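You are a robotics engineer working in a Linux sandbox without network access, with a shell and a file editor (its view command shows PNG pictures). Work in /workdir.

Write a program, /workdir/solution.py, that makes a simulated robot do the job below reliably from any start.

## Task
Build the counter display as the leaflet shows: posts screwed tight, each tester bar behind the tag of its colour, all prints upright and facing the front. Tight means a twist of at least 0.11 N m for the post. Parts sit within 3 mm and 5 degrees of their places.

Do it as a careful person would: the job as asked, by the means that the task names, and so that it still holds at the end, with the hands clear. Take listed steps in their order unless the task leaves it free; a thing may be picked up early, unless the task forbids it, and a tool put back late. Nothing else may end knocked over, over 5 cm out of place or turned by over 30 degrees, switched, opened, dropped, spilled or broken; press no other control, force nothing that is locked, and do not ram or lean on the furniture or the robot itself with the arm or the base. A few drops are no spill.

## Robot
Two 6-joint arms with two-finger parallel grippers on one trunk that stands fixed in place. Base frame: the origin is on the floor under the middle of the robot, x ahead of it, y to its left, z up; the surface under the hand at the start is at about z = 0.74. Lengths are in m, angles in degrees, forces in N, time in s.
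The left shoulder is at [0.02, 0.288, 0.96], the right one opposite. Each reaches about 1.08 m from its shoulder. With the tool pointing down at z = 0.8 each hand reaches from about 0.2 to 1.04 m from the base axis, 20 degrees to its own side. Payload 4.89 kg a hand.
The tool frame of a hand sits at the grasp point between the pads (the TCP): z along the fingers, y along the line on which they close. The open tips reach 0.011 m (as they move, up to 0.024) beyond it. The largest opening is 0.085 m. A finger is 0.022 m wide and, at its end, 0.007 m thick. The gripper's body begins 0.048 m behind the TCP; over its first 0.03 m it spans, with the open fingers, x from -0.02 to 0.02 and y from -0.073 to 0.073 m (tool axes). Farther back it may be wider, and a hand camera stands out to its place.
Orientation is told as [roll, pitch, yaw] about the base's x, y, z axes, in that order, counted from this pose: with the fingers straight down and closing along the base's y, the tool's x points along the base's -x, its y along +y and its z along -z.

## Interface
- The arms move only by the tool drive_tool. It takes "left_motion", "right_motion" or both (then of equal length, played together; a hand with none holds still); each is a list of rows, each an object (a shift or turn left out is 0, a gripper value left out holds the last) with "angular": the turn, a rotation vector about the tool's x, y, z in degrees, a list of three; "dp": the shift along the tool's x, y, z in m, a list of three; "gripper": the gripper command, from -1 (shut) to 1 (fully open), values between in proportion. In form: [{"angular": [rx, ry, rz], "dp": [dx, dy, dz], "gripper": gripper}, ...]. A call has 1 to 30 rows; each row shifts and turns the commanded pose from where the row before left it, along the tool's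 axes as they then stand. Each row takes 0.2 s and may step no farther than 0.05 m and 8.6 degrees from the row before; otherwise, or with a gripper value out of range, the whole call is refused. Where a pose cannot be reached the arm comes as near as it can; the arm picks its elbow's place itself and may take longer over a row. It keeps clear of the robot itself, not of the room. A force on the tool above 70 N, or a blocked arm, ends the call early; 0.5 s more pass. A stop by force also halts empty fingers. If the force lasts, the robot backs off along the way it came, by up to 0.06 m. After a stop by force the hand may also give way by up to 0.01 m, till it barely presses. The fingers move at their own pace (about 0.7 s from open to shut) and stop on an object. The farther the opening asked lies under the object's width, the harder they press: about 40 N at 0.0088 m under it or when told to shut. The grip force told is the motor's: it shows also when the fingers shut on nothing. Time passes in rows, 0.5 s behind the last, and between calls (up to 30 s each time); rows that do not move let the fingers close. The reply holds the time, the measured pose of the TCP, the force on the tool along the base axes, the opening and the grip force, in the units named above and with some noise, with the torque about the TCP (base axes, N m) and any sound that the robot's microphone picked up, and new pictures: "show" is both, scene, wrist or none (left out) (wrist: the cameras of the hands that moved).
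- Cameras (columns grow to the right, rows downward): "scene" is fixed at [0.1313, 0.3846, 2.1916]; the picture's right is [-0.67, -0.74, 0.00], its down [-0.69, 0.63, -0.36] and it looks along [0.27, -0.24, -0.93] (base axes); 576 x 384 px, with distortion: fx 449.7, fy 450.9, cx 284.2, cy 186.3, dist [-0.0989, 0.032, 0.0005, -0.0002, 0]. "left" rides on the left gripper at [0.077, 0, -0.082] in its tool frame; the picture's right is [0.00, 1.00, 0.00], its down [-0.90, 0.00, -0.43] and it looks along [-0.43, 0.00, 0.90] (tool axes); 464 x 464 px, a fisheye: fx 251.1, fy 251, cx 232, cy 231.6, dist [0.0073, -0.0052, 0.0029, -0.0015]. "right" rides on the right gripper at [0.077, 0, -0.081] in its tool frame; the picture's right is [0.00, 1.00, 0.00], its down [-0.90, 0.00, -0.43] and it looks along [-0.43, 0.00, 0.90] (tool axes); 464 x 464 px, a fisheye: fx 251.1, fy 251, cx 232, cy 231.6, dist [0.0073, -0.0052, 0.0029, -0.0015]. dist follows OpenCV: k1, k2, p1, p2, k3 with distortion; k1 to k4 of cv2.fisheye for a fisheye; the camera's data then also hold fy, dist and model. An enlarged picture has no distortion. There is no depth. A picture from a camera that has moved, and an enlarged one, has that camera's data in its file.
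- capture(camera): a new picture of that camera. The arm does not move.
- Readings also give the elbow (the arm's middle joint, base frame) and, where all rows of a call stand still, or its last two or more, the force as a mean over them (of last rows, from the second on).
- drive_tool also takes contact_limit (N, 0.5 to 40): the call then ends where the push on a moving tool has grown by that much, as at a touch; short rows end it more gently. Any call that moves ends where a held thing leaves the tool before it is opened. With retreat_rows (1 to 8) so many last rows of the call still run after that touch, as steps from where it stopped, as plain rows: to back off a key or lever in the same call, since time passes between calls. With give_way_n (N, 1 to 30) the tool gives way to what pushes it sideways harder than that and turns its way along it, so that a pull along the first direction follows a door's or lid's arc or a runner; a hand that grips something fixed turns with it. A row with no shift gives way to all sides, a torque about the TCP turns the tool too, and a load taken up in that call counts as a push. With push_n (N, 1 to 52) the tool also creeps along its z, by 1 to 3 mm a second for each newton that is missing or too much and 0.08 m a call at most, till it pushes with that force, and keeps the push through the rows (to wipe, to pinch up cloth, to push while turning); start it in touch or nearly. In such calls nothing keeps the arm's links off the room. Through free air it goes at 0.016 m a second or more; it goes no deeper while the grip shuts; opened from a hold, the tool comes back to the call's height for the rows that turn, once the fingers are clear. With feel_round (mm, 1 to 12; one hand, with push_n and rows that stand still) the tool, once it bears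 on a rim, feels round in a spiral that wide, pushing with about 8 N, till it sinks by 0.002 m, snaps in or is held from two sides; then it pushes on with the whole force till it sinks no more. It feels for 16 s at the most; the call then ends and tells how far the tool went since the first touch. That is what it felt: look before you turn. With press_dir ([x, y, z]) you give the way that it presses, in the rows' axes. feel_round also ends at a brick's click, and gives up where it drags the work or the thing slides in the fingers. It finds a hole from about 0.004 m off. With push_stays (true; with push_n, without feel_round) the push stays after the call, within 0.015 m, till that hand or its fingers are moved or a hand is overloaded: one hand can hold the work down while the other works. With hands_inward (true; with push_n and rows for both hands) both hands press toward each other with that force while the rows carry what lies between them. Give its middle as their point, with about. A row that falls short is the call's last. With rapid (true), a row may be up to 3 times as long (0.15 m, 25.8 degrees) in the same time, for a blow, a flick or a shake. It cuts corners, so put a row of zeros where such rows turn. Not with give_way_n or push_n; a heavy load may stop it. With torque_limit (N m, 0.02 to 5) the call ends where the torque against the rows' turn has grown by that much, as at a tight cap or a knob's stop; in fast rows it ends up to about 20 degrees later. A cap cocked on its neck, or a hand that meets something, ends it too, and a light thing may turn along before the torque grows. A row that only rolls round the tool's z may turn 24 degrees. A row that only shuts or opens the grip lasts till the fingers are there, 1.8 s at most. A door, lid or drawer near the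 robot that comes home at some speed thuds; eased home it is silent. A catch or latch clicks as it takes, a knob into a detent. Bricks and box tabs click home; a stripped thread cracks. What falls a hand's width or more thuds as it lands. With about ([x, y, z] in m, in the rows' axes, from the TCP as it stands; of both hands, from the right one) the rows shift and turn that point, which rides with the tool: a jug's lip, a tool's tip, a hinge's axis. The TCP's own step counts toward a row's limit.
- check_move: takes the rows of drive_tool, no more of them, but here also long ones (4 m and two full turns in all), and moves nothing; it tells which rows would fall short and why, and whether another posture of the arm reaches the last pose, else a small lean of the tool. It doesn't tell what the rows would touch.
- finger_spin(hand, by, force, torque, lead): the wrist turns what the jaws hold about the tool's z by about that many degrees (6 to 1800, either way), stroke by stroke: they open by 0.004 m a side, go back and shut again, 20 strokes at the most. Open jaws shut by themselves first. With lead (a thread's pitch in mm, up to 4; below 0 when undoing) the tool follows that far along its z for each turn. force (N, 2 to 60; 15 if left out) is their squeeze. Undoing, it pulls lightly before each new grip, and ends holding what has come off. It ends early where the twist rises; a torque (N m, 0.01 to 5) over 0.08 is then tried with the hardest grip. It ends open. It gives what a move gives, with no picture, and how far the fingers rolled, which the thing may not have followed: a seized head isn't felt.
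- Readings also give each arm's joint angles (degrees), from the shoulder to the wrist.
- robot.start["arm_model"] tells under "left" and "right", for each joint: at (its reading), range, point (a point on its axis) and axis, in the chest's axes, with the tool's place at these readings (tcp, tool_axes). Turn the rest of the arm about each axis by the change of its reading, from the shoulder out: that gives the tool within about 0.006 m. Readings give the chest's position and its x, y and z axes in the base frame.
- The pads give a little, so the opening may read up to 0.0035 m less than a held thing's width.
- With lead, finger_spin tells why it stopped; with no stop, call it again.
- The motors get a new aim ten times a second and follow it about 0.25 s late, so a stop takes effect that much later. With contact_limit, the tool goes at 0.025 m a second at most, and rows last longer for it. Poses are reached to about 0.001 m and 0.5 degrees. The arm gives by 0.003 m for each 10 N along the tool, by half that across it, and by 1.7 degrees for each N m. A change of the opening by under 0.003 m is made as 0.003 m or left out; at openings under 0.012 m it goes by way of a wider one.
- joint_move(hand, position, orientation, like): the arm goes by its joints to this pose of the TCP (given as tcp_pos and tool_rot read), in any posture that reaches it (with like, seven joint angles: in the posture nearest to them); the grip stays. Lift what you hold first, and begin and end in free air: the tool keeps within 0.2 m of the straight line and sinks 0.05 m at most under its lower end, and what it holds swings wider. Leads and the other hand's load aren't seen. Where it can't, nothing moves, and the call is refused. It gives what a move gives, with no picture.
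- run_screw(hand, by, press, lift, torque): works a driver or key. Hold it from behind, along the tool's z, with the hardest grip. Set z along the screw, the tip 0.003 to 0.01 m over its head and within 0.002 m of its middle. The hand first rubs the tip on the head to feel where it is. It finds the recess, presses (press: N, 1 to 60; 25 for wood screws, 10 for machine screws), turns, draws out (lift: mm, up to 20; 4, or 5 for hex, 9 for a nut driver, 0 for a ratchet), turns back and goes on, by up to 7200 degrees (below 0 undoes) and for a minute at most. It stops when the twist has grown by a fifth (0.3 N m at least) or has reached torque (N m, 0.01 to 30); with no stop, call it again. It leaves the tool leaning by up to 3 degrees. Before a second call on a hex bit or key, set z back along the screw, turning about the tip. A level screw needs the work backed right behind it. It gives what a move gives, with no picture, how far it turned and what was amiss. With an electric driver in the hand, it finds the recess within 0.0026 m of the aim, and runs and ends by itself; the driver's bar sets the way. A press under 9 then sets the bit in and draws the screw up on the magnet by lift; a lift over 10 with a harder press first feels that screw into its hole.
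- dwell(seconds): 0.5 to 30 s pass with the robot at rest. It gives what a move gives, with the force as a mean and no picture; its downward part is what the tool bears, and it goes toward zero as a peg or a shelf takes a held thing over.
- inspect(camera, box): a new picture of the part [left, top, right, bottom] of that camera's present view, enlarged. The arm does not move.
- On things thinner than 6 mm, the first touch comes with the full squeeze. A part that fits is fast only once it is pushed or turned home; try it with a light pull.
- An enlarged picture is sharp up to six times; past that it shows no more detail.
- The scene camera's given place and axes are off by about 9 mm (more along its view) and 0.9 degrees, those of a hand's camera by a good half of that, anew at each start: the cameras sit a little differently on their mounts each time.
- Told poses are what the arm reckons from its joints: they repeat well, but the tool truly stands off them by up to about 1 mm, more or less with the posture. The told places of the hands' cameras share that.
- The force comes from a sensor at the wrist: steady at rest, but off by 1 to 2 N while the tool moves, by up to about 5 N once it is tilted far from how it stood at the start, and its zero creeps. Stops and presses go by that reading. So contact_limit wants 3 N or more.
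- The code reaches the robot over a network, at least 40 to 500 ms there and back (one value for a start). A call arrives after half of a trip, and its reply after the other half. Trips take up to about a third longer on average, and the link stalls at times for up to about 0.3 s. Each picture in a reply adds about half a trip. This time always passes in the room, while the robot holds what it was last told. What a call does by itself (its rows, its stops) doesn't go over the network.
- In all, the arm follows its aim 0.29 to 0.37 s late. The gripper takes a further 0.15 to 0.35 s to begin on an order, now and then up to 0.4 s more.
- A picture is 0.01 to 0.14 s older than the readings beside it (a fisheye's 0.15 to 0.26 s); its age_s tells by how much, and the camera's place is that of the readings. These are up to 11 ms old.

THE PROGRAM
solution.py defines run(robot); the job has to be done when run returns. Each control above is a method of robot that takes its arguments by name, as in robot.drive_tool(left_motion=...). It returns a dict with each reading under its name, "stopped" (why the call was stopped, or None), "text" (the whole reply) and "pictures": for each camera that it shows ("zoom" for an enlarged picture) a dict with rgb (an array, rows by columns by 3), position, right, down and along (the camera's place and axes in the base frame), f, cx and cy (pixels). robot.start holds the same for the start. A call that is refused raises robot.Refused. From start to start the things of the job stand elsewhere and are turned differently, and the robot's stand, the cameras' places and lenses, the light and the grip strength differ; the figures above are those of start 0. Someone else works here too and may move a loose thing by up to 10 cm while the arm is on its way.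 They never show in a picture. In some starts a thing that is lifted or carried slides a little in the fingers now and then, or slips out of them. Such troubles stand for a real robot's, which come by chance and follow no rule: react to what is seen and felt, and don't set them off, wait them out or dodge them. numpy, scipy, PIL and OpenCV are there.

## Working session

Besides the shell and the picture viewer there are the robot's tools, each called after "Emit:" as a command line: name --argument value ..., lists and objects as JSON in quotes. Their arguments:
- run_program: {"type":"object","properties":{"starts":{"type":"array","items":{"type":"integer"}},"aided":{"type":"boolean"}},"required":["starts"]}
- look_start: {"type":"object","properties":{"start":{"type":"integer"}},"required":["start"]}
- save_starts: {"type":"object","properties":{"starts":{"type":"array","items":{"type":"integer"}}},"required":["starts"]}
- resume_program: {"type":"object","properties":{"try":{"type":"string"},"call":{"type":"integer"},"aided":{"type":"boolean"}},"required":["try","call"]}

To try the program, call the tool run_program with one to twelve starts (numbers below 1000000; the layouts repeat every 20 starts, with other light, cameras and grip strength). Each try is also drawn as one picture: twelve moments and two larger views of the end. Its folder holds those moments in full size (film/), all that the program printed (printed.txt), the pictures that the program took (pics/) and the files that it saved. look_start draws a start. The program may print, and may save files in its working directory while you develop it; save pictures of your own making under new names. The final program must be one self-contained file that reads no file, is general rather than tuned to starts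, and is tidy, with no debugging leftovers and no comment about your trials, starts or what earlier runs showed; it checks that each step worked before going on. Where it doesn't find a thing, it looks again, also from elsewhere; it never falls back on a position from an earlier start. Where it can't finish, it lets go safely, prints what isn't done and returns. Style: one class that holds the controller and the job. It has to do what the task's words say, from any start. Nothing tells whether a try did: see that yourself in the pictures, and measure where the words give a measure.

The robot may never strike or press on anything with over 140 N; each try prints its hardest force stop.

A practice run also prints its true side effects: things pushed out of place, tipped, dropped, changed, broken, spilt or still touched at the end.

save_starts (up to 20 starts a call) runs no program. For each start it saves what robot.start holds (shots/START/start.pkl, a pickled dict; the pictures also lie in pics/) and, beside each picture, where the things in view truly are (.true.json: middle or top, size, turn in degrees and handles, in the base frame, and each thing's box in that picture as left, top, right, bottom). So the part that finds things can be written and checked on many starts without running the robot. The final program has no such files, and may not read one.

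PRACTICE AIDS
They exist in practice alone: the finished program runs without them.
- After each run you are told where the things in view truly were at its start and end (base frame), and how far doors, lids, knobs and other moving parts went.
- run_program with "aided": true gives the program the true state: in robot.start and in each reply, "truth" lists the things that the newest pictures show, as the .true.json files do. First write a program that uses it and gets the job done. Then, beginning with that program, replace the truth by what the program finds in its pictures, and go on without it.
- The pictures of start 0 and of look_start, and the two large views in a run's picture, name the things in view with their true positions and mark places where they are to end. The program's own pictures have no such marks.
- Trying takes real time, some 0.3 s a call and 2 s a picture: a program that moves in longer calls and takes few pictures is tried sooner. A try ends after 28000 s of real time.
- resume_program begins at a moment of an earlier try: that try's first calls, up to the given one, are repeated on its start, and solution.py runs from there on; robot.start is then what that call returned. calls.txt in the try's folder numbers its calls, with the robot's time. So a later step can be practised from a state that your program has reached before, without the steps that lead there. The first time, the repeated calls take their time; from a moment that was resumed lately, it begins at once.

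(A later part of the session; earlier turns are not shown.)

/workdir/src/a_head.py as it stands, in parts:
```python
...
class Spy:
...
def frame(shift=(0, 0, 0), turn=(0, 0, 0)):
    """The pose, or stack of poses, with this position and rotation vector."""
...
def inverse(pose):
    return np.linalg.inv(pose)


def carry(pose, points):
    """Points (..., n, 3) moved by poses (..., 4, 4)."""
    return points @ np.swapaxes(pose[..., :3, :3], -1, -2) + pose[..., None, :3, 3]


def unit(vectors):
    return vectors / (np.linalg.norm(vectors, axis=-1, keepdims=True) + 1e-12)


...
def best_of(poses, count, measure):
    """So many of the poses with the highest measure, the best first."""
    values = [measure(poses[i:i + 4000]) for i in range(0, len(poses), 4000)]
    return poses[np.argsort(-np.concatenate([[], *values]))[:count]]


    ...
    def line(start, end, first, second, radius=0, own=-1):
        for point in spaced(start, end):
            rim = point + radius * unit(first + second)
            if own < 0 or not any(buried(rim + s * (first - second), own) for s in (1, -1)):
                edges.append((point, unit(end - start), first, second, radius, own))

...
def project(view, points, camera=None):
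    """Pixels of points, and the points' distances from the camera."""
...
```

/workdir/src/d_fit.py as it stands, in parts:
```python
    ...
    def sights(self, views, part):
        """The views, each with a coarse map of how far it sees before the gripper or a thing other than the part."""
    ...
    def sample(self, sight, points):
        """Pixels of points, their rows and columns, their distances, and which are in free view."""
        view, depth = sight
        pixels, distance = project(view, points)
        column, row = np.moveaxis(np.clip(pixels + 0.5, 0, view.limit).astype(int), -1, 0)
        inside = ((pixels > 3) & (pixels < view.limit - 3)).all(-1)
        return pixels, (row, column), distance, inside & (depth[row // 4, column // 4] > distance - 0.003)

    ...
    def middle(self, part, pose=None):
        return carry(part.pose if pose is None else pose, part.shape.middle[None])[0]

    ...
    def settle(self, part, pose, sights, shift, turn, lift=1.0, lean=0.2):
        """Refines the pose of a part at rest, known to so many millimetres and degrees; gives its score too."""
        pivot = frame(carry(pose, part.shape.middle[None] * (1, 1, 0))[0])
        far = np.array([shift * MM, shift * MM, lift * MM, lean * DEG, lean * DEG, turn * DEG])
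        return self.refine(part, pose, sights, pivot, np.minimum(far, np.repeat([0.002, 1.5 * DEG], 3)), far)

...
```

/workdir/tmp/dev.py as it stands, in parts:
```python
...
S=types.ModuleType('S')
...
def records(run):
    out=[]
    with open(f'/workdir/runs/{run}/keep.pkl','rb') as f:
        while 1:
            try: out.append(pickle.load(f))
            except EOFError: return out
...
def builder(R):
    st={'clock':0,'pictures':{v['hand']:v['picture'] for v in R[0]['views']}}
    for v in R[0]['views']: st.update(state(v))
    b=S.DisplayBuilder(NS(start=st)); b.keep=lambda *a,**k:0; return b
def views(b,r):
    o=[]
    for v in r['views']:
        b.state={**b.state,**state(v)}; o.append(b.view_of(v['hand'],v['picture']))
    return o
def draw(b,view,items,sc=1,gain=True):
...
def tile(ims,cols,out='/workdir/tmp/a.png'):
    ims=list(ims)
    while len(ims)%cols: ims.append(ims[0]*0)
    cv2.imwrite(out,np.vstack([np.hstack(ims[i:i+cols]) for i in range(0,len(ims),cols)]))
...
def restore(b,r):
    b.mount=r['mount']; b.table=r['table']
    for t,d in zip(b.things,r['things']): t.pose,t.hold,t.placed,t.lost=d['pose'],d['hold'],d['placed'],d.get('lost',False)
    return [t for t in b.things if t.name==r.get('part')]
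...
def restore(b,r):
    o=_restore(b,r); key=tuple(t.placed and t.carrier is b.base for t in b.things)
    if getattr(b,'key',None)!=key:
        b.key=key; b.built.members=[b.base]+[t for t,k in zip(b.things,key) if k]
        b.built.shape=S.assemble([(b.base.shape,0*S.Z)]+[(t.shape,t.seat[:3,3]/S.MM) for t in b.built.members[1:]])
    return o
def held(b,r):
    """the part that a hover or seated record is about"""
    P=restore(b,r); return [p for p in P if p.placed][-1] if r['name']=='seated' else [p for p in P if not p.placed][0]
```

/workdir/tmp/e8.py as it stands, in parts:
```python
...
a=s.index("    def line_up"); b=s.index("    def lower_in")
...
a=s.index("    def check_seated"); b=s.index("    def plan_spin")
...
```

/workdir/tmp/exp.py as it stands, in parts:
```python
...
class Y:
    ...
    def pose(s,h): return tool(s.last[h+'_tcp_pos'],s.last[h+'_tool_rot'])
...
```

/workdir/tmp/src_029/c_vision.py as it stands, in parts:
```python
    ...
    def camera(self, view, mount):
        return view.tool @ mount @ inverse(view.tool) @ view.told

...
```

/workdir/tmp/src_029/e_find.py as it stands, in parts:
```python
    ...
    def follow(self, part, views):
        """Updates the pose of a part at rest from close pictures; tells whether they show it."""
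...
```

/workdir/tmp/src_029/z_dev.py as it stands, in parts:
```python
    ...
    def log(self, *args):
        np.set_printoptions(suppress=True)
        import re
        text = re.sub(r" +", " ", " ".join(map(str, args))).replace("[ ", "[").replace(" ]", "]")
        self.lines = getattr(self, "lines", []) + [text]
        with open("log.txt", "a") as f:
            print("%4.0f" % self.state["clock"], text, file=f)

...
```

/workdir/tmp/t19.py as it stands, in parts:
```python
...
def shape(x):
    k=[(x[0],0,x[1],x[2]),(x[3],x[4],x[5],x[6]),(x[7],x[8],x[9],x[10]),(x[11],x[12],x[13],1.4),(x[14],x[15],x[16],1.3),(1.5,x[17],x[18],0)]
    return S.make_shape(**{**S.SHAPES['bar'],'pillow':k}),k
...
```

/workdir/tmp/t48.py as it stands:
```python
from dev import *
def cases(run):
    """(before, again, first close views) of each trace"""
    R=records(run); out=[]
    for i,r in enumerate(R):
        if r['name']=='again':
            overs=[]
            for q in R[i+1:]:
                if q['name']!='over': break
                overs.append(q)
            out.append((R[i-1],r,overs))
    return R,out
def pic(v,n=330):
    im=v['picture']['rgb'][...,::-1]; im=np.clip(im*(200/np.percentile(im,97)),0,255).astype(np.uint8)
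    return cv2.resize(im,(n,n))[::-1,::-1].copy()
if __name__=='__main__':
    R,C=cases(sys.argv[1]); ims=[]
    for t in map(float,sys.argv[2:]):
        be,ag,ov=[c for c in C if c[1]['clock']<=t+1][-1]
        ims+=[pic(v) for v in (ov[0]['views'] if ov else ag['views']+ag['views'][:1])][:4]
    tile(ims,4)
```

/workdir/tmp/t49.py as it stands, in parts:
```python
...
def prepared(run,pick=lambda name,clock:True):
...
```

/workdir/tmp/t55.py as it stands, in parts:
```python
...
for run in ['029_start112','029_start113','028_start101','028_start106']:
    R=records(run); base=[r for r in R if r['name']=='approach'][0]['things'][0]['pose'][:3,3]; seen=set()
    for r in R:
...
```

```bash
cd /workdir; sed -n 21,109p runs/029_start113/log.txt | cut -c1-150
```

```text
 209 == cheek
 262  plan cheek left cost 0.0 width 0.01 along [0. 0. -1.] [22. 0. 88.]
 272  follow cheek 0.54 [-1. 0.4 1.5] [0.2 0.4 0.] | err [-1. -0.6 0.6] y-97.0 t0
 279  shut left 0.0101 19.7 [-0.3, 0.2, 0.6]
 286  DROP cheek [670.4 115.6 843.4] [0. -0.2 0.1]
 289  TROUBLE dropped on purpose
 308  unmoved 349 0.84
 333  trace cheek 0.46 4190 [670.8 115.6 795.1] [-0.1 0.5 0.3] | err [0.8 -0.4 -1.9] y-90.0 t0
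 333  plan cheek right cost 0.0 width 0.01 along [0. 0. -1.] [22. 0. 88.]
 371  follow cheek 0.52 [0.5 0.5 3.3] [0.2 0.1 0.] | err [1.3 0.1 1.4] y-90.0 t0
 378  shut right 0.0101 19.8 [-0.5, 0.2, 0.9]
 383  hold cheek 0.47 [-0.5 0.6 1.7] [-0.5 0.2 -0.1] | err [0.4 -0.2 3.1] y-90.0 t1
 383  follow base 0.69 [1.3 0.3 -0.1] [-0. 0.2 -0.1] | err [1.5 -0.3 1.5] y-90.0 t0
 390  hold cheek 0.50 [-0.4 -0.1 -0.4] [-0. -0.2 -0.1] | err [0.2 -0.4 2.8] y-90.0 t0
 390  follow base 0.68 [-0.1 -0.1 0.2] [0. 0.1 0.] | err [1.4 -0.4 1.8] y-90.0 t0
 400  peck [0. 0.] [-1.1 0.3 11.3] [-0.9, 0.1, 0.7]
 404  peck [0. 0.] [-0.1 0.2 12.4] [0.2, 0.6, 1.2]
 407  peck [0.2 -0.4] [-0.2 -0.6 12.1] [-0.5, 0.3, 0.3]
 410  peck [0.6 0.] [0.8 0.3 12.7] [-0.2, -0.1, 0.9]
 414  peck [0.4 -0.4] [0.5 -0.6 12.2] [-0.2, 0.7, 0.8]
 418  hold cheek 0.44 [0.6 0.5 0.4] [0.2 -0.5 -0.1] | err [0.6 -0.2 3.1] y-90.0 t1
 418  follow base 0.71 [0.2 0.3 -0.3] [-0.1 0. -0.] | err [1.6 -0.1 1.5] y-90.0 t0
 426  hold cheek 0.50 [-0.3 -0.3 -0.1] [0. 0.7 0.1] | err [0.4 -0.4 3.1] y-90.0 t0
 426  follow base 0.68 [-0. -0.1 0.1] [0. 0. 0.] | err [1.5 -0.2 1.6] y-90.0 t0
 436  peck [0. 0.] [-0. 0.5 12.3] [-0.5, 0.3, -0.3]
 439  peck [0. -0.2] [-0.2 -0.6 12.3] [-0.6, 0.0, -0.1]
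 443  peck [0.4 0.] [0.6 0.1 12.7] [-0.5, 0.3, 0.9]
 446  peck [-0.6 0.] [-1. 0.2 11.8] [-0.2, 0.4, 0.4]
 450  peck [0.4 -0.6] [-0. -0.8 12.7] [-0.1, 0.6, 0.5]
 453  peck [0.6 -0.4] [1.3 -0.5 12.9] [-0.1, 0.0, 0.4]
 456  peck [-0.2 0.2] [-0.3 0.3 11.7] [-0.7, 0.3, 0.3]
 460  peck [0.6 0.8] [0.2 0.8 12.5] [-0.9, 0.2, 0.4]
 463  peck [0.4 -0.6] [-0.1 -0.7 12.] [-0.7, 0.5, 0.6]
 468  hold cheek 0.46 [0.5 -0.1 0.2] [0.1 0.4 0.] | err [0.6 -0.4 3.] y-90.0 t1
 468  follow base 0.71 [-0.2 -0.1 -0.1] [-0. -0. -0.1] | err [1.3 -0.4 1.5] y-90.0 t0
 475  hold cheek 0.48 [-0.6 0.4 0.1] [-0. 0.2 0.1] | err [0.5 -0.1 3.1] y-90.0 t1
 475  follow base 0.70 [0.1 0.1 0.1] [-0. -0.1 0.] | err [1.4 -0.3 1.6] y-90.0 t0
 485  peck [0. 0.] [-0.3 0.3 12.] [-0.8, 0.4, 0.9]
 489  peck [0.2 -0.2] [0.4 -0.4 12.8] [-0.2, 0.8, 0.7]
 492  peck [0.4 0.4] [0.5 0.8 12.2] [-0.7, 0.3, 0.7]
 495  peck [-0.4 -0.4] [-0.8 0. 12.] [-0.4, 0.4, 0.5]
 499  peck [-0.2 -0.6] [-0.5 -0.5 12.2] [-0.3, 0.7, 0.8]
 502  peck [0.6 0.] [0.7 -0.4 12.5] [0.3, 0.2, 0.3]
 506  peck [0.2 0.4] [0.3 -0.1 12.4] [0.2, 0.0, 1.1]
 509  peck [-0.4 1.] [0.1 0.7 12.7] [-1.0, 0.3, 0.8]
 512  peck [0. -1.2] [-0.1 -0.2 12.4] [-0.5, 1.1, 0.8]
 516  peck [0. -1.2] [-0.3 -0.3 12.4] [-0.4, 1.3, 0.6]
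 519  peck [0. -1.4] [0. -0.7 12.6] [-0.3, 1.7, 0.9]
 522  peck [-0.8 1.] [-1. 0.6 11.7] [-1.0, 0.6, 0.6]
 526  peck [1.2 0.4] [1.7 0.5 12.6] [-0.6, 0.0, 0.8]
 529  peck [0.4 -1.4] [1. -1.2 12.7] [-0.6, 0.6, 0.5]
 532  peck [-0.4 1.4] [-0.4 0.9 12.3] [-0.6, 0.4, 0.8]
 536  peck [-0.4 -1.4] [-1.2 -0.6 11.8] [-0.5, 2.0, 0.4]
 538  TROUBLE the cheek doesn't go into its seat
 541  hold cheek 0.47 [0.1 -0.1 0.] [0.2 0.1 -0.1] | err [0.6 0.2 3.7] y-90.0 t1
 541  follow base 0.72 [0.1 0.1 -0.2] [0. 0. 0.] | err [1.5 -0.2 1.4] y-90.0 t0
 548  hold cheek 0.49 [0.1 -0.2 -0.4] [-0.1 -0.5 0.1] | err [0.5 -0.8 3.6] y-90.0 t1
 548  follow base 0.71 [0. -0.1 0.2] [0.1 -0. 0.] | err [1.5 -0.2 1.6] y-90.0 t0
 557  peck [0. 0.] [-0.5 0.1 11.4] [-0.4, 1.0, 0.9]
 561  peck [0.2 0.] [0.3 -0.4 12.4] [-0.3, 0.5, 0.6]
 564  peck [0.2 0.4] [0.1 0.6 12.4] [-0.6, -0.2, 0.6]
 567  peck [0.6 0.2] [1. 0.2 12.4] [-0.4, 0.3, 0.5]
 571  peck [-0.4 -0.6] [-0.3 -0.3 11.8] [-0.8, 0.3, 0.6]
 576  hold cheek 0.46 [-0.3 -0.1 -0.1] [-0.1 -0.4 0.] | err [-0.3 -0.7 3.4] y-90.0 t1
 576  follow base 0.72 [0.1 -0.2 0.1] [-0. 0.1 -0.] | err [1.5 -0.4 1.7] y-90.0 t0
 582  hold cheek 0.50 [0.1 -0.2 -0.2] [-0. -0.2 0.] | err [-0.2 -0.6 2.3] y-90.0 t0
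 582  follow base 0.70 [0. -0. 0.1] [0. -0. 0.] | err [1.6 -0.4 1.8] y-90.0 t0
 593  peck [0. 0.] [-0.3 0.6 11.8] [-1.1, 0.2, 0.4]
 596  peck [0. -0.2] [-0.7 -0.9 11.4] [-0.4, 0.6, 0.7]
 599  peck [0.2 -0.2] [0.2 0.3 12.1] [-0.6, 0.2, 0.8]
 603  peck [0.2 -0.4] [-0.3 -0.3 11.8] [-0.6, 0.0, 0.3]
 606  peck [0.4 -0.4] [0.9 -0.4 12.9] [-0.4, 0.4, 0.7]
 609  peck [0.2 -0.6] [0.7 -0.1 12.7] [-0.5, 0.3, 0.4]
 613  peck [0.2 -1.] [0.4 -1.2 12.4] [-0.2, 0.1, 0.0]
 616  peck [0.6 0.8] [0.4 0.6 12.4] [-0.3, 0.4, 0.6]
 619  peck [-1. 0.2] [-0.5 0.4 11.1] [-0.1, 0.4, -0.5]
 624  hold cheek 0.47 [0.2 0.3 0.6] [0.1 0.1 -0.1] | err [0.5 -0.3 3.5] y-91.0 t0
 624  follow base 0.69 [-0.2 0. -0.3] [-0. 0. -0.1] | err [1.4 -0.4 1.5] y-90.0 t0
 631  hold cheek 0.50 [-0.1 0.1 -0.3] [-0.1 0.2 -0.] | err [0.3 0.1 3.5] y-91.0 t0
 631  follow base 0.68 [0. 0.1 0.2] [0. -0. 0.] | err [1.4 -0.3 1.7] y-90.0 t0
 641  peck [0. 0.] [0.1 0.7 12.3] [-0.4, 0.4, 0.6]
 644  peck [0. -0.2] [-0.4 -0.2 11.8] [-0.4, 0.2, 0.7]
 648  peck [0.4 -0.2] [0.9 -0.2 12.6] [-0.1, 0.7, 0.7]
 651  peck [0.2 -0.2] [0.7 -0. 12.5] [-0.8, 0.4, -0.1]
 655  peck [0. -0.6] [-0.5 -0.3 4.9] [-0.8, 0.7, -0.4]
 658  push [-0.4 0.1 1.2] [0.2, 0.6, 1.2]
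 668  follow base 0.56 [-0.1 -0.2 -0.2] [0.1 -0.1 0.3] | err [1.3 -0.5 1.5] y-90.0 t0
 668  seated cheek 0.40 0.23 [0.6 0.3 10.3] [0.3 -0.4 -0.3] | err [-0.6 -0.7 1.6] y-90.0 t0
 668 == cheek
```

```bash
cd /workdir; sed -n 358,472p runs/029_start113/log.txt | cut -c1-170 | grep -v "peck"; cd tmp; python t48.py 029_start113 3300 3420 3900 
```

```text
3116 == mint bar
3134  plan mint bar right cost 0.6 width 0.021 along [0. -0. -1.] [0. 0. 72.]
3148  follow mint bar 0.77 [-0.3 1.5 -0.8] [-0.5 0.1 -0.1] | err [-0.6 0.8 2.1] y-90.0 t90
3156  shut right 0.0211 20.0 [0.3, 0.0, 0.7]
3161  DROP mint bar [603.1 -244.7 876.6] [-0.4 0.3 0.]
3165  TROUBLE dropped on purpose
3185  unmoved 255 0.95
3212  trace mint bar 0.32 6539 [612.2 -228.7 777.2] [94.8 24.9 136.3] | err [-1.8 0.3 8.2] y-90.0 t22
3256  trace mint bar 0.12 137 [604.8 -175.3 1007.] [1.3 -89.5 0.2] | err [-9.2 53.7 238.] y-90.0 t22
3302  trace mint bar 0.25 122 [619.6 -165.4 773.8] [-0.1 93.6 -6.5] | err [5.6 63.6 4.8] y-90.0 t22
3302  print mint bar [-1.94 -3.24 -1.93 -2.96]
3302  plan mint bar left cost 10.7 width 0.061 along [1. 0. 0.] [-11. -28. 30.]
3336  follow mint bar 0.26 [0.4 -0.3 -0.3] [0.2 0.6 0.3] | err [-1.4 0.1 7.9] y-90.0 t22
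3345  shut left 0.041 19.0 [-8.7, 4.2, 11.8]
3351  TROUBLE the jaws didn't close on the mint bar
3377  unmoved 255 0.94
3403  trace mint bar 0.34 12179 [641.5 -231.2 777.4] [101.6 -26.7 -120.2] | err [18.5 -1.2 9.4] y-93.0 t22
3403  print mint bar [-2.17 -0.44 -1.14 -0.84]
3403  plan mint bar right cost 10.2 width 0.061 along [-0.87 0.5 0.] [9. -33. 30.]
3426  follow mint bar 0.30 [0.2 0.4 -0.] [-0.4 -0.5 0.2] | err [18.7 -0.8 9.4] y-93.0 t22
3434  shut right 0.0277 19.7 [7.4, 0.3, 8.1]
3439  TROUBLE the jaws didn't close on the mint bar
3460  unmoved 255 0.91
3484  trace mint bar 0.42 19673 [600.8 -228.5 770.4] [135.5 11.3 116.6] | err [4.8 0.5 0.4] y-95.0 t9
3484  print mint bar [-3.46 -1.56 -3.6 -2.59]
3484  DRAG mint bar right [11. 11. 0.] [0. 0. -1.]
3524  TROUBLE no hand could take the mint bar where it lay
3548  unmoved 255 0.92
3572  trace mint bar 0.37 18688 [602.6 -220.6 779.] [-22.9 96. -16.] | err [1.6 7.4 9.] y-90.0 t8
3572  print mint bar [-3.83 -2.85 -2.56 -2.56]
3572  plan mint bar right cost 13.8 width 0.021 along [0. -0.97 -0.26] [0. 51. 36.]
3598  follow mint bar 0.25 [1.3 4.5 2.1] [0. 0.3 0.5] | err [3. 11.9 11.1] y-90.0 t8
3603  !advance stopped in row 13 (right hand): the force on the tool changed by as much as was asked; the commanded pose now lies on the row's line, as far along as the t
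3604  !advance stopped in row 3 (right hand): the force on the tool changed by as much as was asked; the commanded pose now lies on the row's line, as far along as the to
3607  TROUBLE the right hand met something on its way to the mint bar
3628  unmoved 255 0.97
3653  trace mint bar 0.36 19237 [603.2 -218.6 777.9] [-5.7 98.5 -7.7] | err [0.2 -2.6 6.9] y-91.0 t3
3653  print mint bar [1.28 -3.19 -2.51 -2.06]
3653  plan mint bar right cost 10.1 ASIDE width 0.061 along [0.97 0.26 0.] [-10. 25. 30.]
3677  follow mint bar 0.45 [1.6 -0. 0.6] [0.3 -1.9 0.5] | err [1.8 -2.6 7.5] y-91.0 t3
3685  shut right 0.062 19.5 [-0.9, 0.0, 0.2]
3687  hold mint bar 0.31 [-0.5 2.4 -3.8] [1.7 -0.4 0.] | err [-0.2 -0.1 3.4] y-92.0 t3
3708  TROUBLE the mint bar can't be passed to the left hand
3708  GIVEN UP mint bar
3717 == rose bar
3734  plan rose bar right cost 0.2 width 0.021 along [0. -0. -1.] [0. 0. 68.]
3741  follow rose bar 0.07 [0.1 0.4 0.3] [0. 0.1 -0.3] | err [12.2 6.8 2.2] y-90.0 t90
3764  unmoved 255 0.01
3764  plan rose bar right cost 0.3 width 0.021 along [0. -0.26 -0.97] [0. 4. 68.]
3772  follow rose bar 0.72 [-12.5 -5.4 0.2] [-0. 0. -0.1] | err [-0.5 1.1 2.1] y-90.0 t90
3772  plan rose bar right cost 0.5 width 0.021 along [0. -0. -1.] [0. 0. 68.]
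3778  follow rose bar 0.72 [-0.2 0.1 0.5] [-0.3 0.1 -0.2] | err [-0.6 1.3 2.5] y-90.0 t90
3786  shut right 0.0211 19.5 [-0.6, 0.0, 0.4]
3792  DROP rose bar [669.3 -172. 918.4] [-0.1 0.1 -0.3]
3796  TROUBLE dropped on purpose
3817  unmoved 255 0.69
3842  trace rose bar 0.41 10295 [654. -195.8 799.6] [-127.3 14.2 -54.4] | err [6. -8.8 12.6] y-82.0 t42
3842  print rose bar [-1.67 -2.65 -1.8 -2.06]
3842  plan rose bar right cost 11.7 width 0.021 along [0. 0.87 0.5] [0. -46. 22.]
3871  follow rose bar 0.08 [-0.3 0.2 0.5] [0.1 0.1 0.1] | err [5.7 -8.6 13.1] y-82.0 t42
3892  unmoved 255 0.69
3918  trace rose bar 0.40 10009 [652.1 -186.7 787.2] [-113.5 27.2 -83.7] | err [4.1 0.3 0.2] y-82.0 t42
3918  print rose bar [-3.18 -1.79 -2.24 -2.62]
3918  plan rose bar right cost 11.1 width 0.061 along [0.97 -0.26 0.] [-14. -24. 30.]
3943  follow rose bar 0.45 [-2.4 -2.8 2.1] [0.1 -0.9 -0.1] | err [1.7 -2.5 2.3] y-82.0 t42
3951  shut right 0.0605 20.0 [-4.7, -1.4, 6.8]
3953  !stop right stopped in row 6 (right hand): the held thing left the tool; [-0.001 0.008 0.] [0.004 0.004 -0.004] [0.657, -0.2038, 0.8035] [-11.1, 27.2, -79.1]
3953  TROUBLE the rose bar has left the fingers
3976  unmoved 255 0.69
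4002  trace rose bar 0.45 7875 [618.2 -178.4 792.8] [42.7 90.4 47.3] | err [0.2 -2.4 4.8] y-90.0 t56
4002  print rose bar [0.78 -3.24 -3.17 -1.56]
4002  plan rose bar right cost 11.1 width 0.061 along [0.97 -0.26 0.] [-10. 31. 30.]
4028  follow rose bar 0.48 [0.6 -0.8 -1.5] [0.2 -0.8 -1.] | err [0.8 -3.2 3.3] y-90.0 t56
4036  shut right 0.062 20.1 [-3.9, 1.1, 0.3]
4038  !stop right stopped in row 6 (right hand): the held thing left the tool; [0.001 0.001 -0.] [0.003 0.002 -0.001] [0.6202, -0.1733, 0.8517] [-6.8, 41.8, -89.0]
4038  TROUBLE the rose bar has left the fingers
4060  unmoved 255 0.7
4085  trace rose bar 0.39 5195 [594.8 -177.9 793.7] [43. 87.4 46.2] | err [0.8 -0.9 4.7] y-90.0 t57
4085  print rose bar [0.96 -2.72 -2.82 -1.74]
4085  plan rose bar left cost 10.0 width 0.061 along [0.5 -0.87 0.] [-5. 37. 30.]
4120  follow rose bar 0.12 [0.3 0.4 -0.1] [0.5 0.2 0.7] | err [1. -0.5 4.6] y-90.0 t57
4148  unmoved 255 0.69
4172  trace rose bar 0.36 5232 [594.4 -177.2 791.6] [45. 83.1 44.5] | err [0.4 -0.2 2.6] y-90.0 t57
4172  print rose bar [1.15 -2.01 -2.86 -1.53]
4172  plan rose bar right cost 10.0 width 0.061 along [0.5 -0.87 0.] [-5. 37. 30.]
4206  follow rose bar 0.42 [0.1 -0.5 1.3] [0. -0.3 0.3] | err [0.5 -0.6 4.] y-90.0 t57
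4215  shut right 0.0612 19.7 [-0.5, 0.3, 0.1]
4217  hold rose bar 0.35 [0.1 -0. 0.3] [0.1 0. 0.3] | err [0. -0.8 4.] y-90.0 t57
4226  hold rose bar 0.46 [0.1 2.1 0.7] [-1. 1.7 2.3] | err [-0.9 -2.8 3.1] y40.0 t66
4244  shut left 0.0211 19.8 [-4.3, 3.5, 0.0]
4267  hold rose bar 0.49 [2.7 -2.3 -0.1] [-0.7 -0.6 0.5] | err [0.9 0.8 1.9] y-90.0 t92
4267  follow shelf 0.49 [-0.7 5.1 1.1] [0. -0. -0.4] | err [0.2 -0.2 1.5] y-91.0 t0
4272  hold rose bar 0.47 [0.1 -0.7 0.4] [0.2 -0.5 0.1] | err [0.6 0.1 1.7] y-91.0 t91
4272  follow shelf 0.59 [0.1 -0.6 -0.1] [-0. 0. 0.1] | err [0.3 -0.7 1.5] y-91.0 t0
4295  follow shelf 0.63 [-1.4 -0.1 -1.7] [-0.1 0.2 -0.] | err [-1.2 -0.8 -0.2] y-91.0 t0
4295  seated rose bar 0.51 0.29 [-1.8 -4. 2.1] [3.3 -0.4 2.4] | err [0.7 0.2 0.3] y-91.0 t90
4295  print rose bar [0.28 -3.91 -4.72 -3.2]
4301  follow base 0.58 [-0.5 3. -1.7] [-0.3 -0.1 -0.4] | err [-0.6 0.1 -1.9] y-91.0 t0
4301  seated shelf 0.57 0.40 [0.2 0.7 6.3] [-2.5 -0.1 0.7] | err [0.4 -1.6 -1.4] y-91.0 t0
4307  follow base 0.52 [-0.7 2.5 -1.1] [-0.2 0.1 -0.3] | err [-0.9 -0.5 -1.3] y-91.0 t0
4307  seated shelf 0.65 0.59 [-3.2 0.3 3.4] [-1.9 0.2 -1.8] | err [-0.6 -0.4 -0.8] y-91.0 t0
4324  follow shelf 0.60 [0.7 4.7 1.5] [-0.1 -0. -0.6] | err [1.5 -0.5 1.9] y-91.0 t0
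4324  seated mint tag 0.67 0.39 [0.2 -0.4 11.4] [0.2 4.5 0.3] | err [0.9 -0.4 2.5] y-90.0 t0
4324  print mint tag [-0.04 -3.52 -3.38 -5.31]
4340  follow shelf 0.48 [-2.6 4.9 0.2] [0. -0. -0.2] | err [-1.7 -0.4 0.7] y-91.0 t0
4340  seated rose tag 0.56 0.44 [1.2 0.1 8.9] [-0.4 -0.8 -0.3] | err [-0.8 -0.4 1.] y-91.0 t0
4340  print rose tag [0.69 -4.97 -4.83 -7.37]
4356  follow shelf 0.55 [2.1 3.1 1.6] [0.1 0.1 -0.1] | err [2.1 0. 1.9] y-91.0 t0
4356  seated charcoal tag 0.55 0.41 [0.1 -0.7 11.1] [-0.4 1.8 -0.4] | err [0.9 -0.1 2.6] y-91.0 t0
4356  print charcoal tag [0.61 -3.99 -2.98 -1.62]
4372  follow shelf 0.64 [-1.9 4.2 -0.8] [-0.1 0. -0.4] | err [-1. -1. -0.4] y-91.0 t0
4372  seated rose bar 0.57 0.25 [-0.3 -0.8 13.] [-2.1 -1.7 0.3] | err [0.8 -0. 0.1] y-91.0 t90
4372  print rose bar [0.04 -4.95 -5.51 -4.04]
4372 == charcoal bar
```

View /workdir/tmp/a.png

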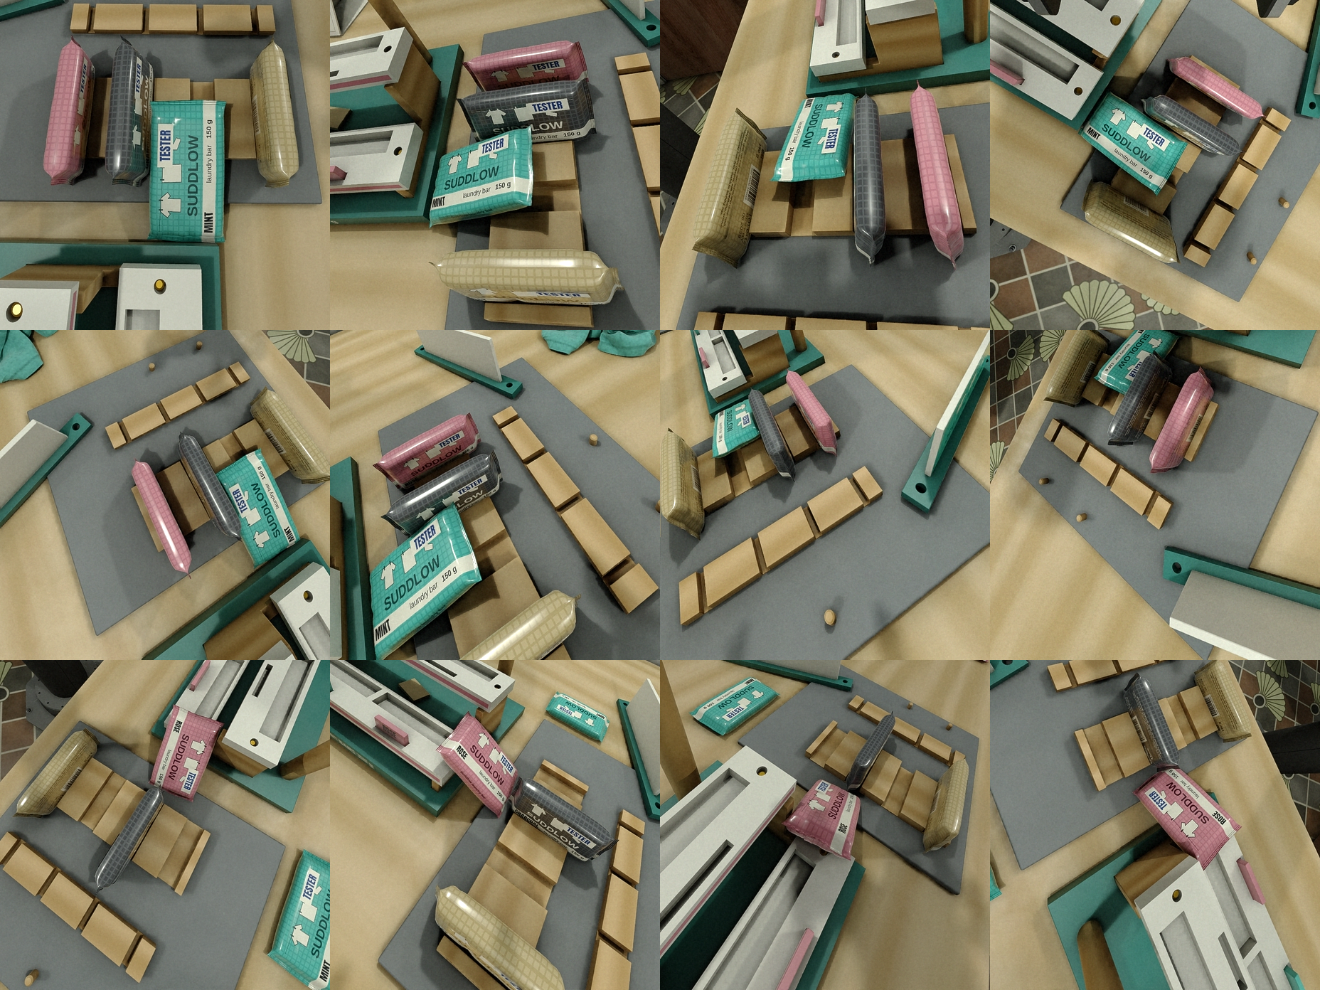

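```bash
cd /workdir/tmp; cat > t56.py <<'EOF'
from t49 import *
import pickle
out=[]
for run in ['028_start101','028_start106','029_start112','029_start113']:
    for b,p,V,cells,space,lump,t,clock in prepared(run,lambda n,c:'bar' in n):
        print(run,int(clock),p.name,t,len(lump),flush=True)
EOF
python t56.py; cat t45.py | head -30
```

```text
028_start101 2790 mint bar {'name': 'tester soap bar', 'centre': [0.483, 0.111, 0.822], 'size': [0.115, 0.061, 0.021], 'yaw': -92.0, 'tilt': 90, 'foot_top_z': [0.792, 0.853]} 4117
028_start101 3028 mint bar {'name': 'tester soap bar', 'centre': [0.497, 0.189, 0.817], 'size': [0.115, 0.061, 0.021], 'yaw': -90.0, 'tilt': 90, 'foot_top_z': [0.78, 0.853]} 5669
028_start101 3202 rose bar {'name': 'tester soap bar', 'centre': [0.496, 0.065, 0.81], 'size': [0.115, 0.061, 0.021], 'yaw': -89.0, 'tilt': 90, 'foot_top_z': [0.78, 0.841]} 3654
028_start101 3337 rose bar {'name': 'tester soap bar', 'centre': [0.497, 0.061, 0.817], 'size': [0.115, 0.061, 0.021], 'yaw': -90.0, 'tilt': 90, 'foot_top_z': [0.78, 0.853]} 4051
028_start101 3495 charcoal bar {'name': 'tester soap bar', 'centre': [0.494, -0.041, 0.789], 'size': [0.115, 0.061, 0.021], 'yaw': -108.0, 'tilt': 136, 'foot_top_z': [0.741, 0.836]} 4304
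028_start101 3803 oat bar {'name': 'tester soap bar', 'centre': [0.571, 0.071, 0.881], 'size': [0.115, 0.061, 0.021], 'yaw': -89.0, 'tilt': 90, 'foot_top_z': [0.847, 0.914]} 3432
029_start112 4050 mint bar {'name': 'tester soap bar', 'centre': [0.695, 0.045, 0.81], 'size': [0.115, 0.061, 0.021], 'yaw': -90.0, 'tilt': 90, 'foot_top_z': [0.78, 0.841]} 3998
029_start112 4182 mint bar {'name': 'tester soap bar', 'centre': [0.696, 0.047, 0.817], 'size': [0.115, 0.061, 0.021], 'yaw': -90.0, 'tilt': 90, 'foot_top_z': [0.78, 0.853]} 5045
029_start112 4344 rose bar {'name': 'tester soap bar', 'centre': [0.696, -0.085, 0.81], 'size': [0.115, 0.061, 0.021], 'yaw': -89.0, 'tilt': 90, 'foot_top_z': [0.78, 0.841]} 3769
029_start112 4500 charcoal bar {'name': 'tester soap bar', 'centre': [0.71, -0.275, 0.781], 'size': [0.115, 0.061, 0.021], 'yaw': -90.0, 'tilt': 76, 'foot_top_z': [0.749, 0.813]} 149
029_start113 3185 mint bar {'name': 'tester soap bar', 'centre': [0.614, -0.229, 0.769], 'size': [0.115, 0.061, 0.021], 'yaw': -90.0, 'tilt': 22, 'foot_top_z': [0.738, 0.8]} 6539
029_start113 3816 rose bar {'name': 'tester soap bar', 'centre': [0.648, -0.187, 0.787], 'size': [0.115, 0.061, 0.021], 'yaw': -82.0, 'tilt': 42, 'foot_top_z': [0.741, 0.833]} 10295
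029_start113 3975 rose bar {'name': 'tester soap bar', 'centre': [0.618, -0.176, 0.788], 'size': [0.115, 0.061, 0.021], 'yaw': -90.0, 'tilt': 56, 'foot_top_z': [0.735, 0.842]} 7875
029_start113 4060 rose bar {'name': 'tester soap bar', 'centre': [0.594, -0.177, 0.789], 'size': [0.115, 0.061, 0.021], 'yaw': -90.0, 'tilt': 57, 'foot_top_z': [0.735, 0.843]} 5195
029_start113 4915 oat bar {'name': 'tester soap bar', 'centre': [0.719, -0.08, 0.87], 'size': [0.115, 0.061, 0.021], 'yaw': -91.0, 'tilt': 90, 'foot_top_z': [0.84, 0.901]} 2459
029_start113 5052 oat bar {'name': 'tester soap bar', 'centre': [0.719, -0.081, 0.876], 'size': [0.115, 0.061, 0.021], 'yaw': -90.0, 'tilt': 90, 'foot_top_z': [0.84, 0.913]} 2822
from dev import *
import sys
for run in sys.argv[1:]:
    R=records(run); b=builder(R); b.log=lambda *a:0
    for r in R:
        if r['name']=='seated' and r['part'][-3:] in('tag','bar'):
            p=held(b,r); V=views(b,r); s=b.sights(V,p)[0]
            b.follow(p.carrier,V); p.pose=b.settle(p,p.pose,[s],1,1,1,1)[0]
            print(run,p.name,np.array([b.legibility(p,q,s) for q in b.flips(p,p.pose)],float),'%.2f'%(-p.pose[:3,0]@S.unit(V[0].camera[:3,3]-b.middle(p))))
```

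```bash
cd /workdir/tmp; cat > t57.py <<'EOF'
from dev import *
def rect(b,v,pose,x,sc=4):
    y,z=np.meshgrid(np.arange(58,-58,-1/sc),np.arange(63,-2,-1/sc))
    prof=np.interp(np.abs(y),[0,41,47,50,53,58],[1,.97,.8,.4,.1,.03])
    P=S.carry(pose,np.dstack([x*prof,y,z]).reshape(-1,3)*1e-3); px=S.project(v,P)[0].reshape(*y.shape,2).astype(np.float32)
    im=cv2.remap(v.raw['rgb'],px,None,cv2.INTER_CUBIC)[...,::-1]; im=np.clip(im*(220/np.percentile(im,97)),0,255).astype(np.uint8).copy()
    for yy in range(-50,51,10): cv2.line(im,(int((58-yy)*sc),0),(int((58-yy)*sc),8),(0,0,255))
    for zz in range(0,61,10): cv2.line(im,(0,int((63-zz)*sc)),(8,int((63-zz)*sc)),(0,0,255))
    return im
ims=[];backs=[]
for run in ['027_start99','029_start113']:
    R=records(run); b=builder(R); b.log=lambda *a:0
    for r in R:
        if r['name']=='seated' and r['part'][-3:]=='bar' and len(ims)<6:
            p=held(b,r); V=views(b,r); s=b.sights(V,p)[0]
            b.follow(p.carrier,V); p.pose=b.settle(p,p.pose,[s],1,1,1,1)[0]
            ims.append(rect(b,V[0],p.pose,-10.5))
    ap=[r for r in R if r['name']=='approach'][0]; restore(b,ap)
    c=[]
    for r in R[:R.index(ap)]:
        if r['name']=='over':
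            for v in views(b,r):
                for p in b.things:
                    if p.kind=='bar':
                        d=v.camera[:3,3]-b.middle(p); f=p.pose[:3,0]@S.unit(d); px=S.project(v,b.middle(p)[None])[0][0]
                        if (px>40).all() and (px<v.limit-40).all(): c.append((f*v.focal[0]/np.linalg.norm(d),v,p.pose))
    c.sort(key=lambda e:-e[0]); backs+=[rect(b,v,pose,10.5) for _,v,pose in c[:3]]
tile(ims+backs,3)
EOF
python t57.py
```

```text
(no output)
```

View /workdir/tmp/a.png

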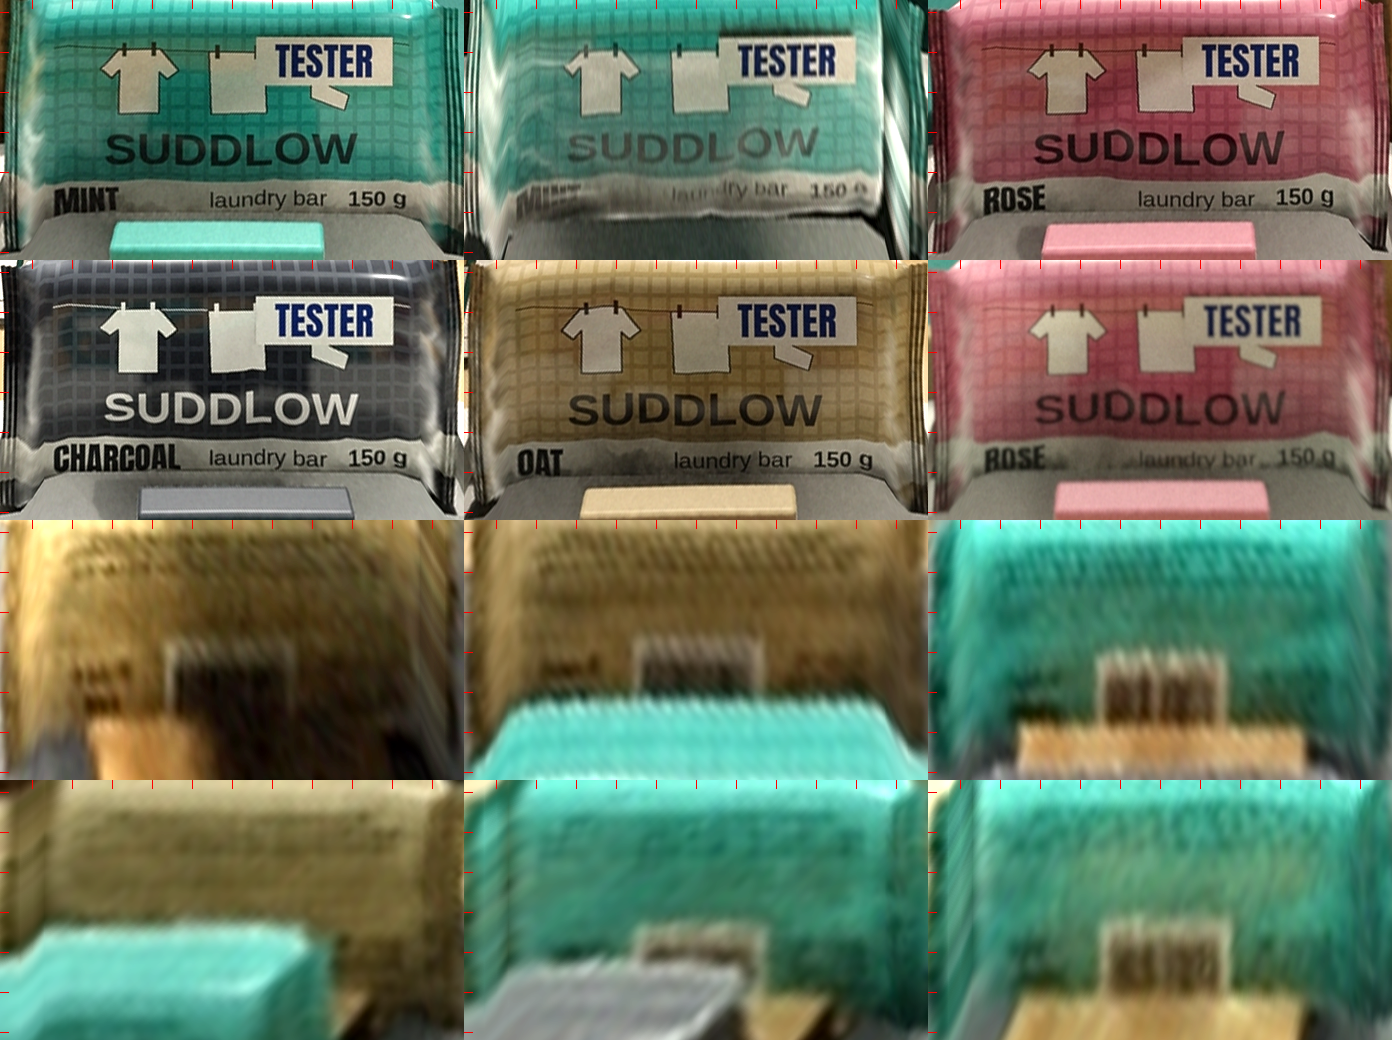

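```bash
cd /workdir/tmp; cat > t58.py <<'EOF'
from t49 import *
Y_,Z_=[a.ravel() for a in np.meshgrid(np.arange(-40,41,4.),np.arange(8,57,3.))]
def inside(rs): return np.any([(a<=Y_)&(Y_<=b)&(c<=Z_)&(Z_<=d) for a,b,c,d in rs],0)
lab=inside([(18,28.5,34,51),(-8.5,5.5,34.5,50),(-40,-6,42,54),(-41,41,0,18)]); keep=~inside([(-31,32,22,30)])
PTS=np.c_[0*Y_-10.5,Y_,Z_][keep]*1e-3; LAB=lab[keep]-lab[keep].mean()
def ncc(b,poses,sights):
    tot=0;W=0
    for s in sights:
        v=s[0]
        if not hasattr(v,'pale'): v.pale=cv2.GaussianBlur(np.log(v.rgb.min(2)+10),(0,0),2)
        P=S.carry(poses,PTS); _,at,_,free=b.sample(s,P); g=v.pale[at]; n=free.sum(1,keepdims=True)+1e-6
        g=(g-(g*free).sum(1,keepdims=True)/n)*free; l=(LAB-(LAB*free).sum(1,keepdims=True)/n)*free
        c=(g*l).sum(1)/np.sqrt((g*g).sum(1)*(l*l).sum(1)+1e-6)
        w=np.clip(-(poses[:,:3,0]*S.unit(v.camera[:3,3]-P.mean(1))).sum(1),0,1)*free.mean(1); tot=tot+w*c; W=W+w
    return tot/(W+.5)
if __name__=='__main__':
  ims=[]
  for b,p,V,cells,space,lump,t,clock in prepared('029_start113',lambda n,c:'bar' in n and c<4100):
    sights=b.sights(V,p); rng=np.random.default_rng(0)
    poses=S.frame(t['centre']+rng.normal(size=(30000,3))*.002,Rotation.random(30000,random_state=0).as_rotvec())@S.frame(-p.shape.middle)
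    poses=S.best_of(poses,20,lambda x:ncc(b,x,sights))
    for sp in (.004,.003,.002,.001,.0005):
        m=S.frame(p.shape.middle); tr=(poses@m@S.frame(*(rng.normal(size=(2,100,20,3))*sp*np.array([1,20])[:,None,None,None]))@S.inverse(m)).reshape(-1,4,4)
        poses=S.best_of(np.r_[poses,tr],20,lambda x:ncc(b,x,sights))
    pose=poses[0]; fit,s=b.settle(p,pose,sights,1.5,2,1.5,2); T=[np.round(x[0],2) for x in b.terms]
    print(int(clock),p.name,'ncc %.2f'%ncc(b,poses[:1],sights)[0],((b.middle(p,pose)-t['centre'])*1e3).round(1),'settled %.2f'%s,((b.middle(p,fit)-t['centre'])*1e3).round(1),'ncc %.2f'%ncc(b,fit[None],sights)[0],T,flush=True)
    for v in V[:3]:
        im=draw(b,v,[(p,fit)],2); c=S.project(v,np.array(t['centre'])[None])[0][0]; c=np.clip((im.shape[0]-2*c).astype(int),160,im.shape[0]-160)
        ims.append(im[c[1]-160:c[1]+160,c[0]-160:c[0]+160])
  tile(ims,4)
EOF
python t58.py
```

```text
3185 mint bar ncc 0.68 [ 0.8 -1.3  1.4] settled 0.32 [ 0.6 -1.2  2. ] ncc 0.68 [np.float64(0.55), np.float64(0.18), np.float64(0.93), np.float64(0.27)]
3816 rose bar ncc 0.57 [-0.6 -0.6  0.4] settled 0.36 [-0.6 -0.5  1.8] ncc 0.57 [np.float64(0.59), np.float64(0.2), np.float64(0.95), np.float64(0.28)]
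3975 rose bar ncc 0.57 [-0.5 -0.5  1.6] settled 0.37 [-0.5 -0.9  2.3] ncc 0.55 [np.float64(0.61), np.float64(0.21), np.float64(0.97), np.float64(0.29)]
4060 rose bar ncc 0.48 [1.1 0.5 1.4] settled 0.34 [0.6 0.7 2.1] ncc 0.48 [np.float64(0.55), np.float64(0.22), np.float64(0.94), np.float64(0.24)]
```

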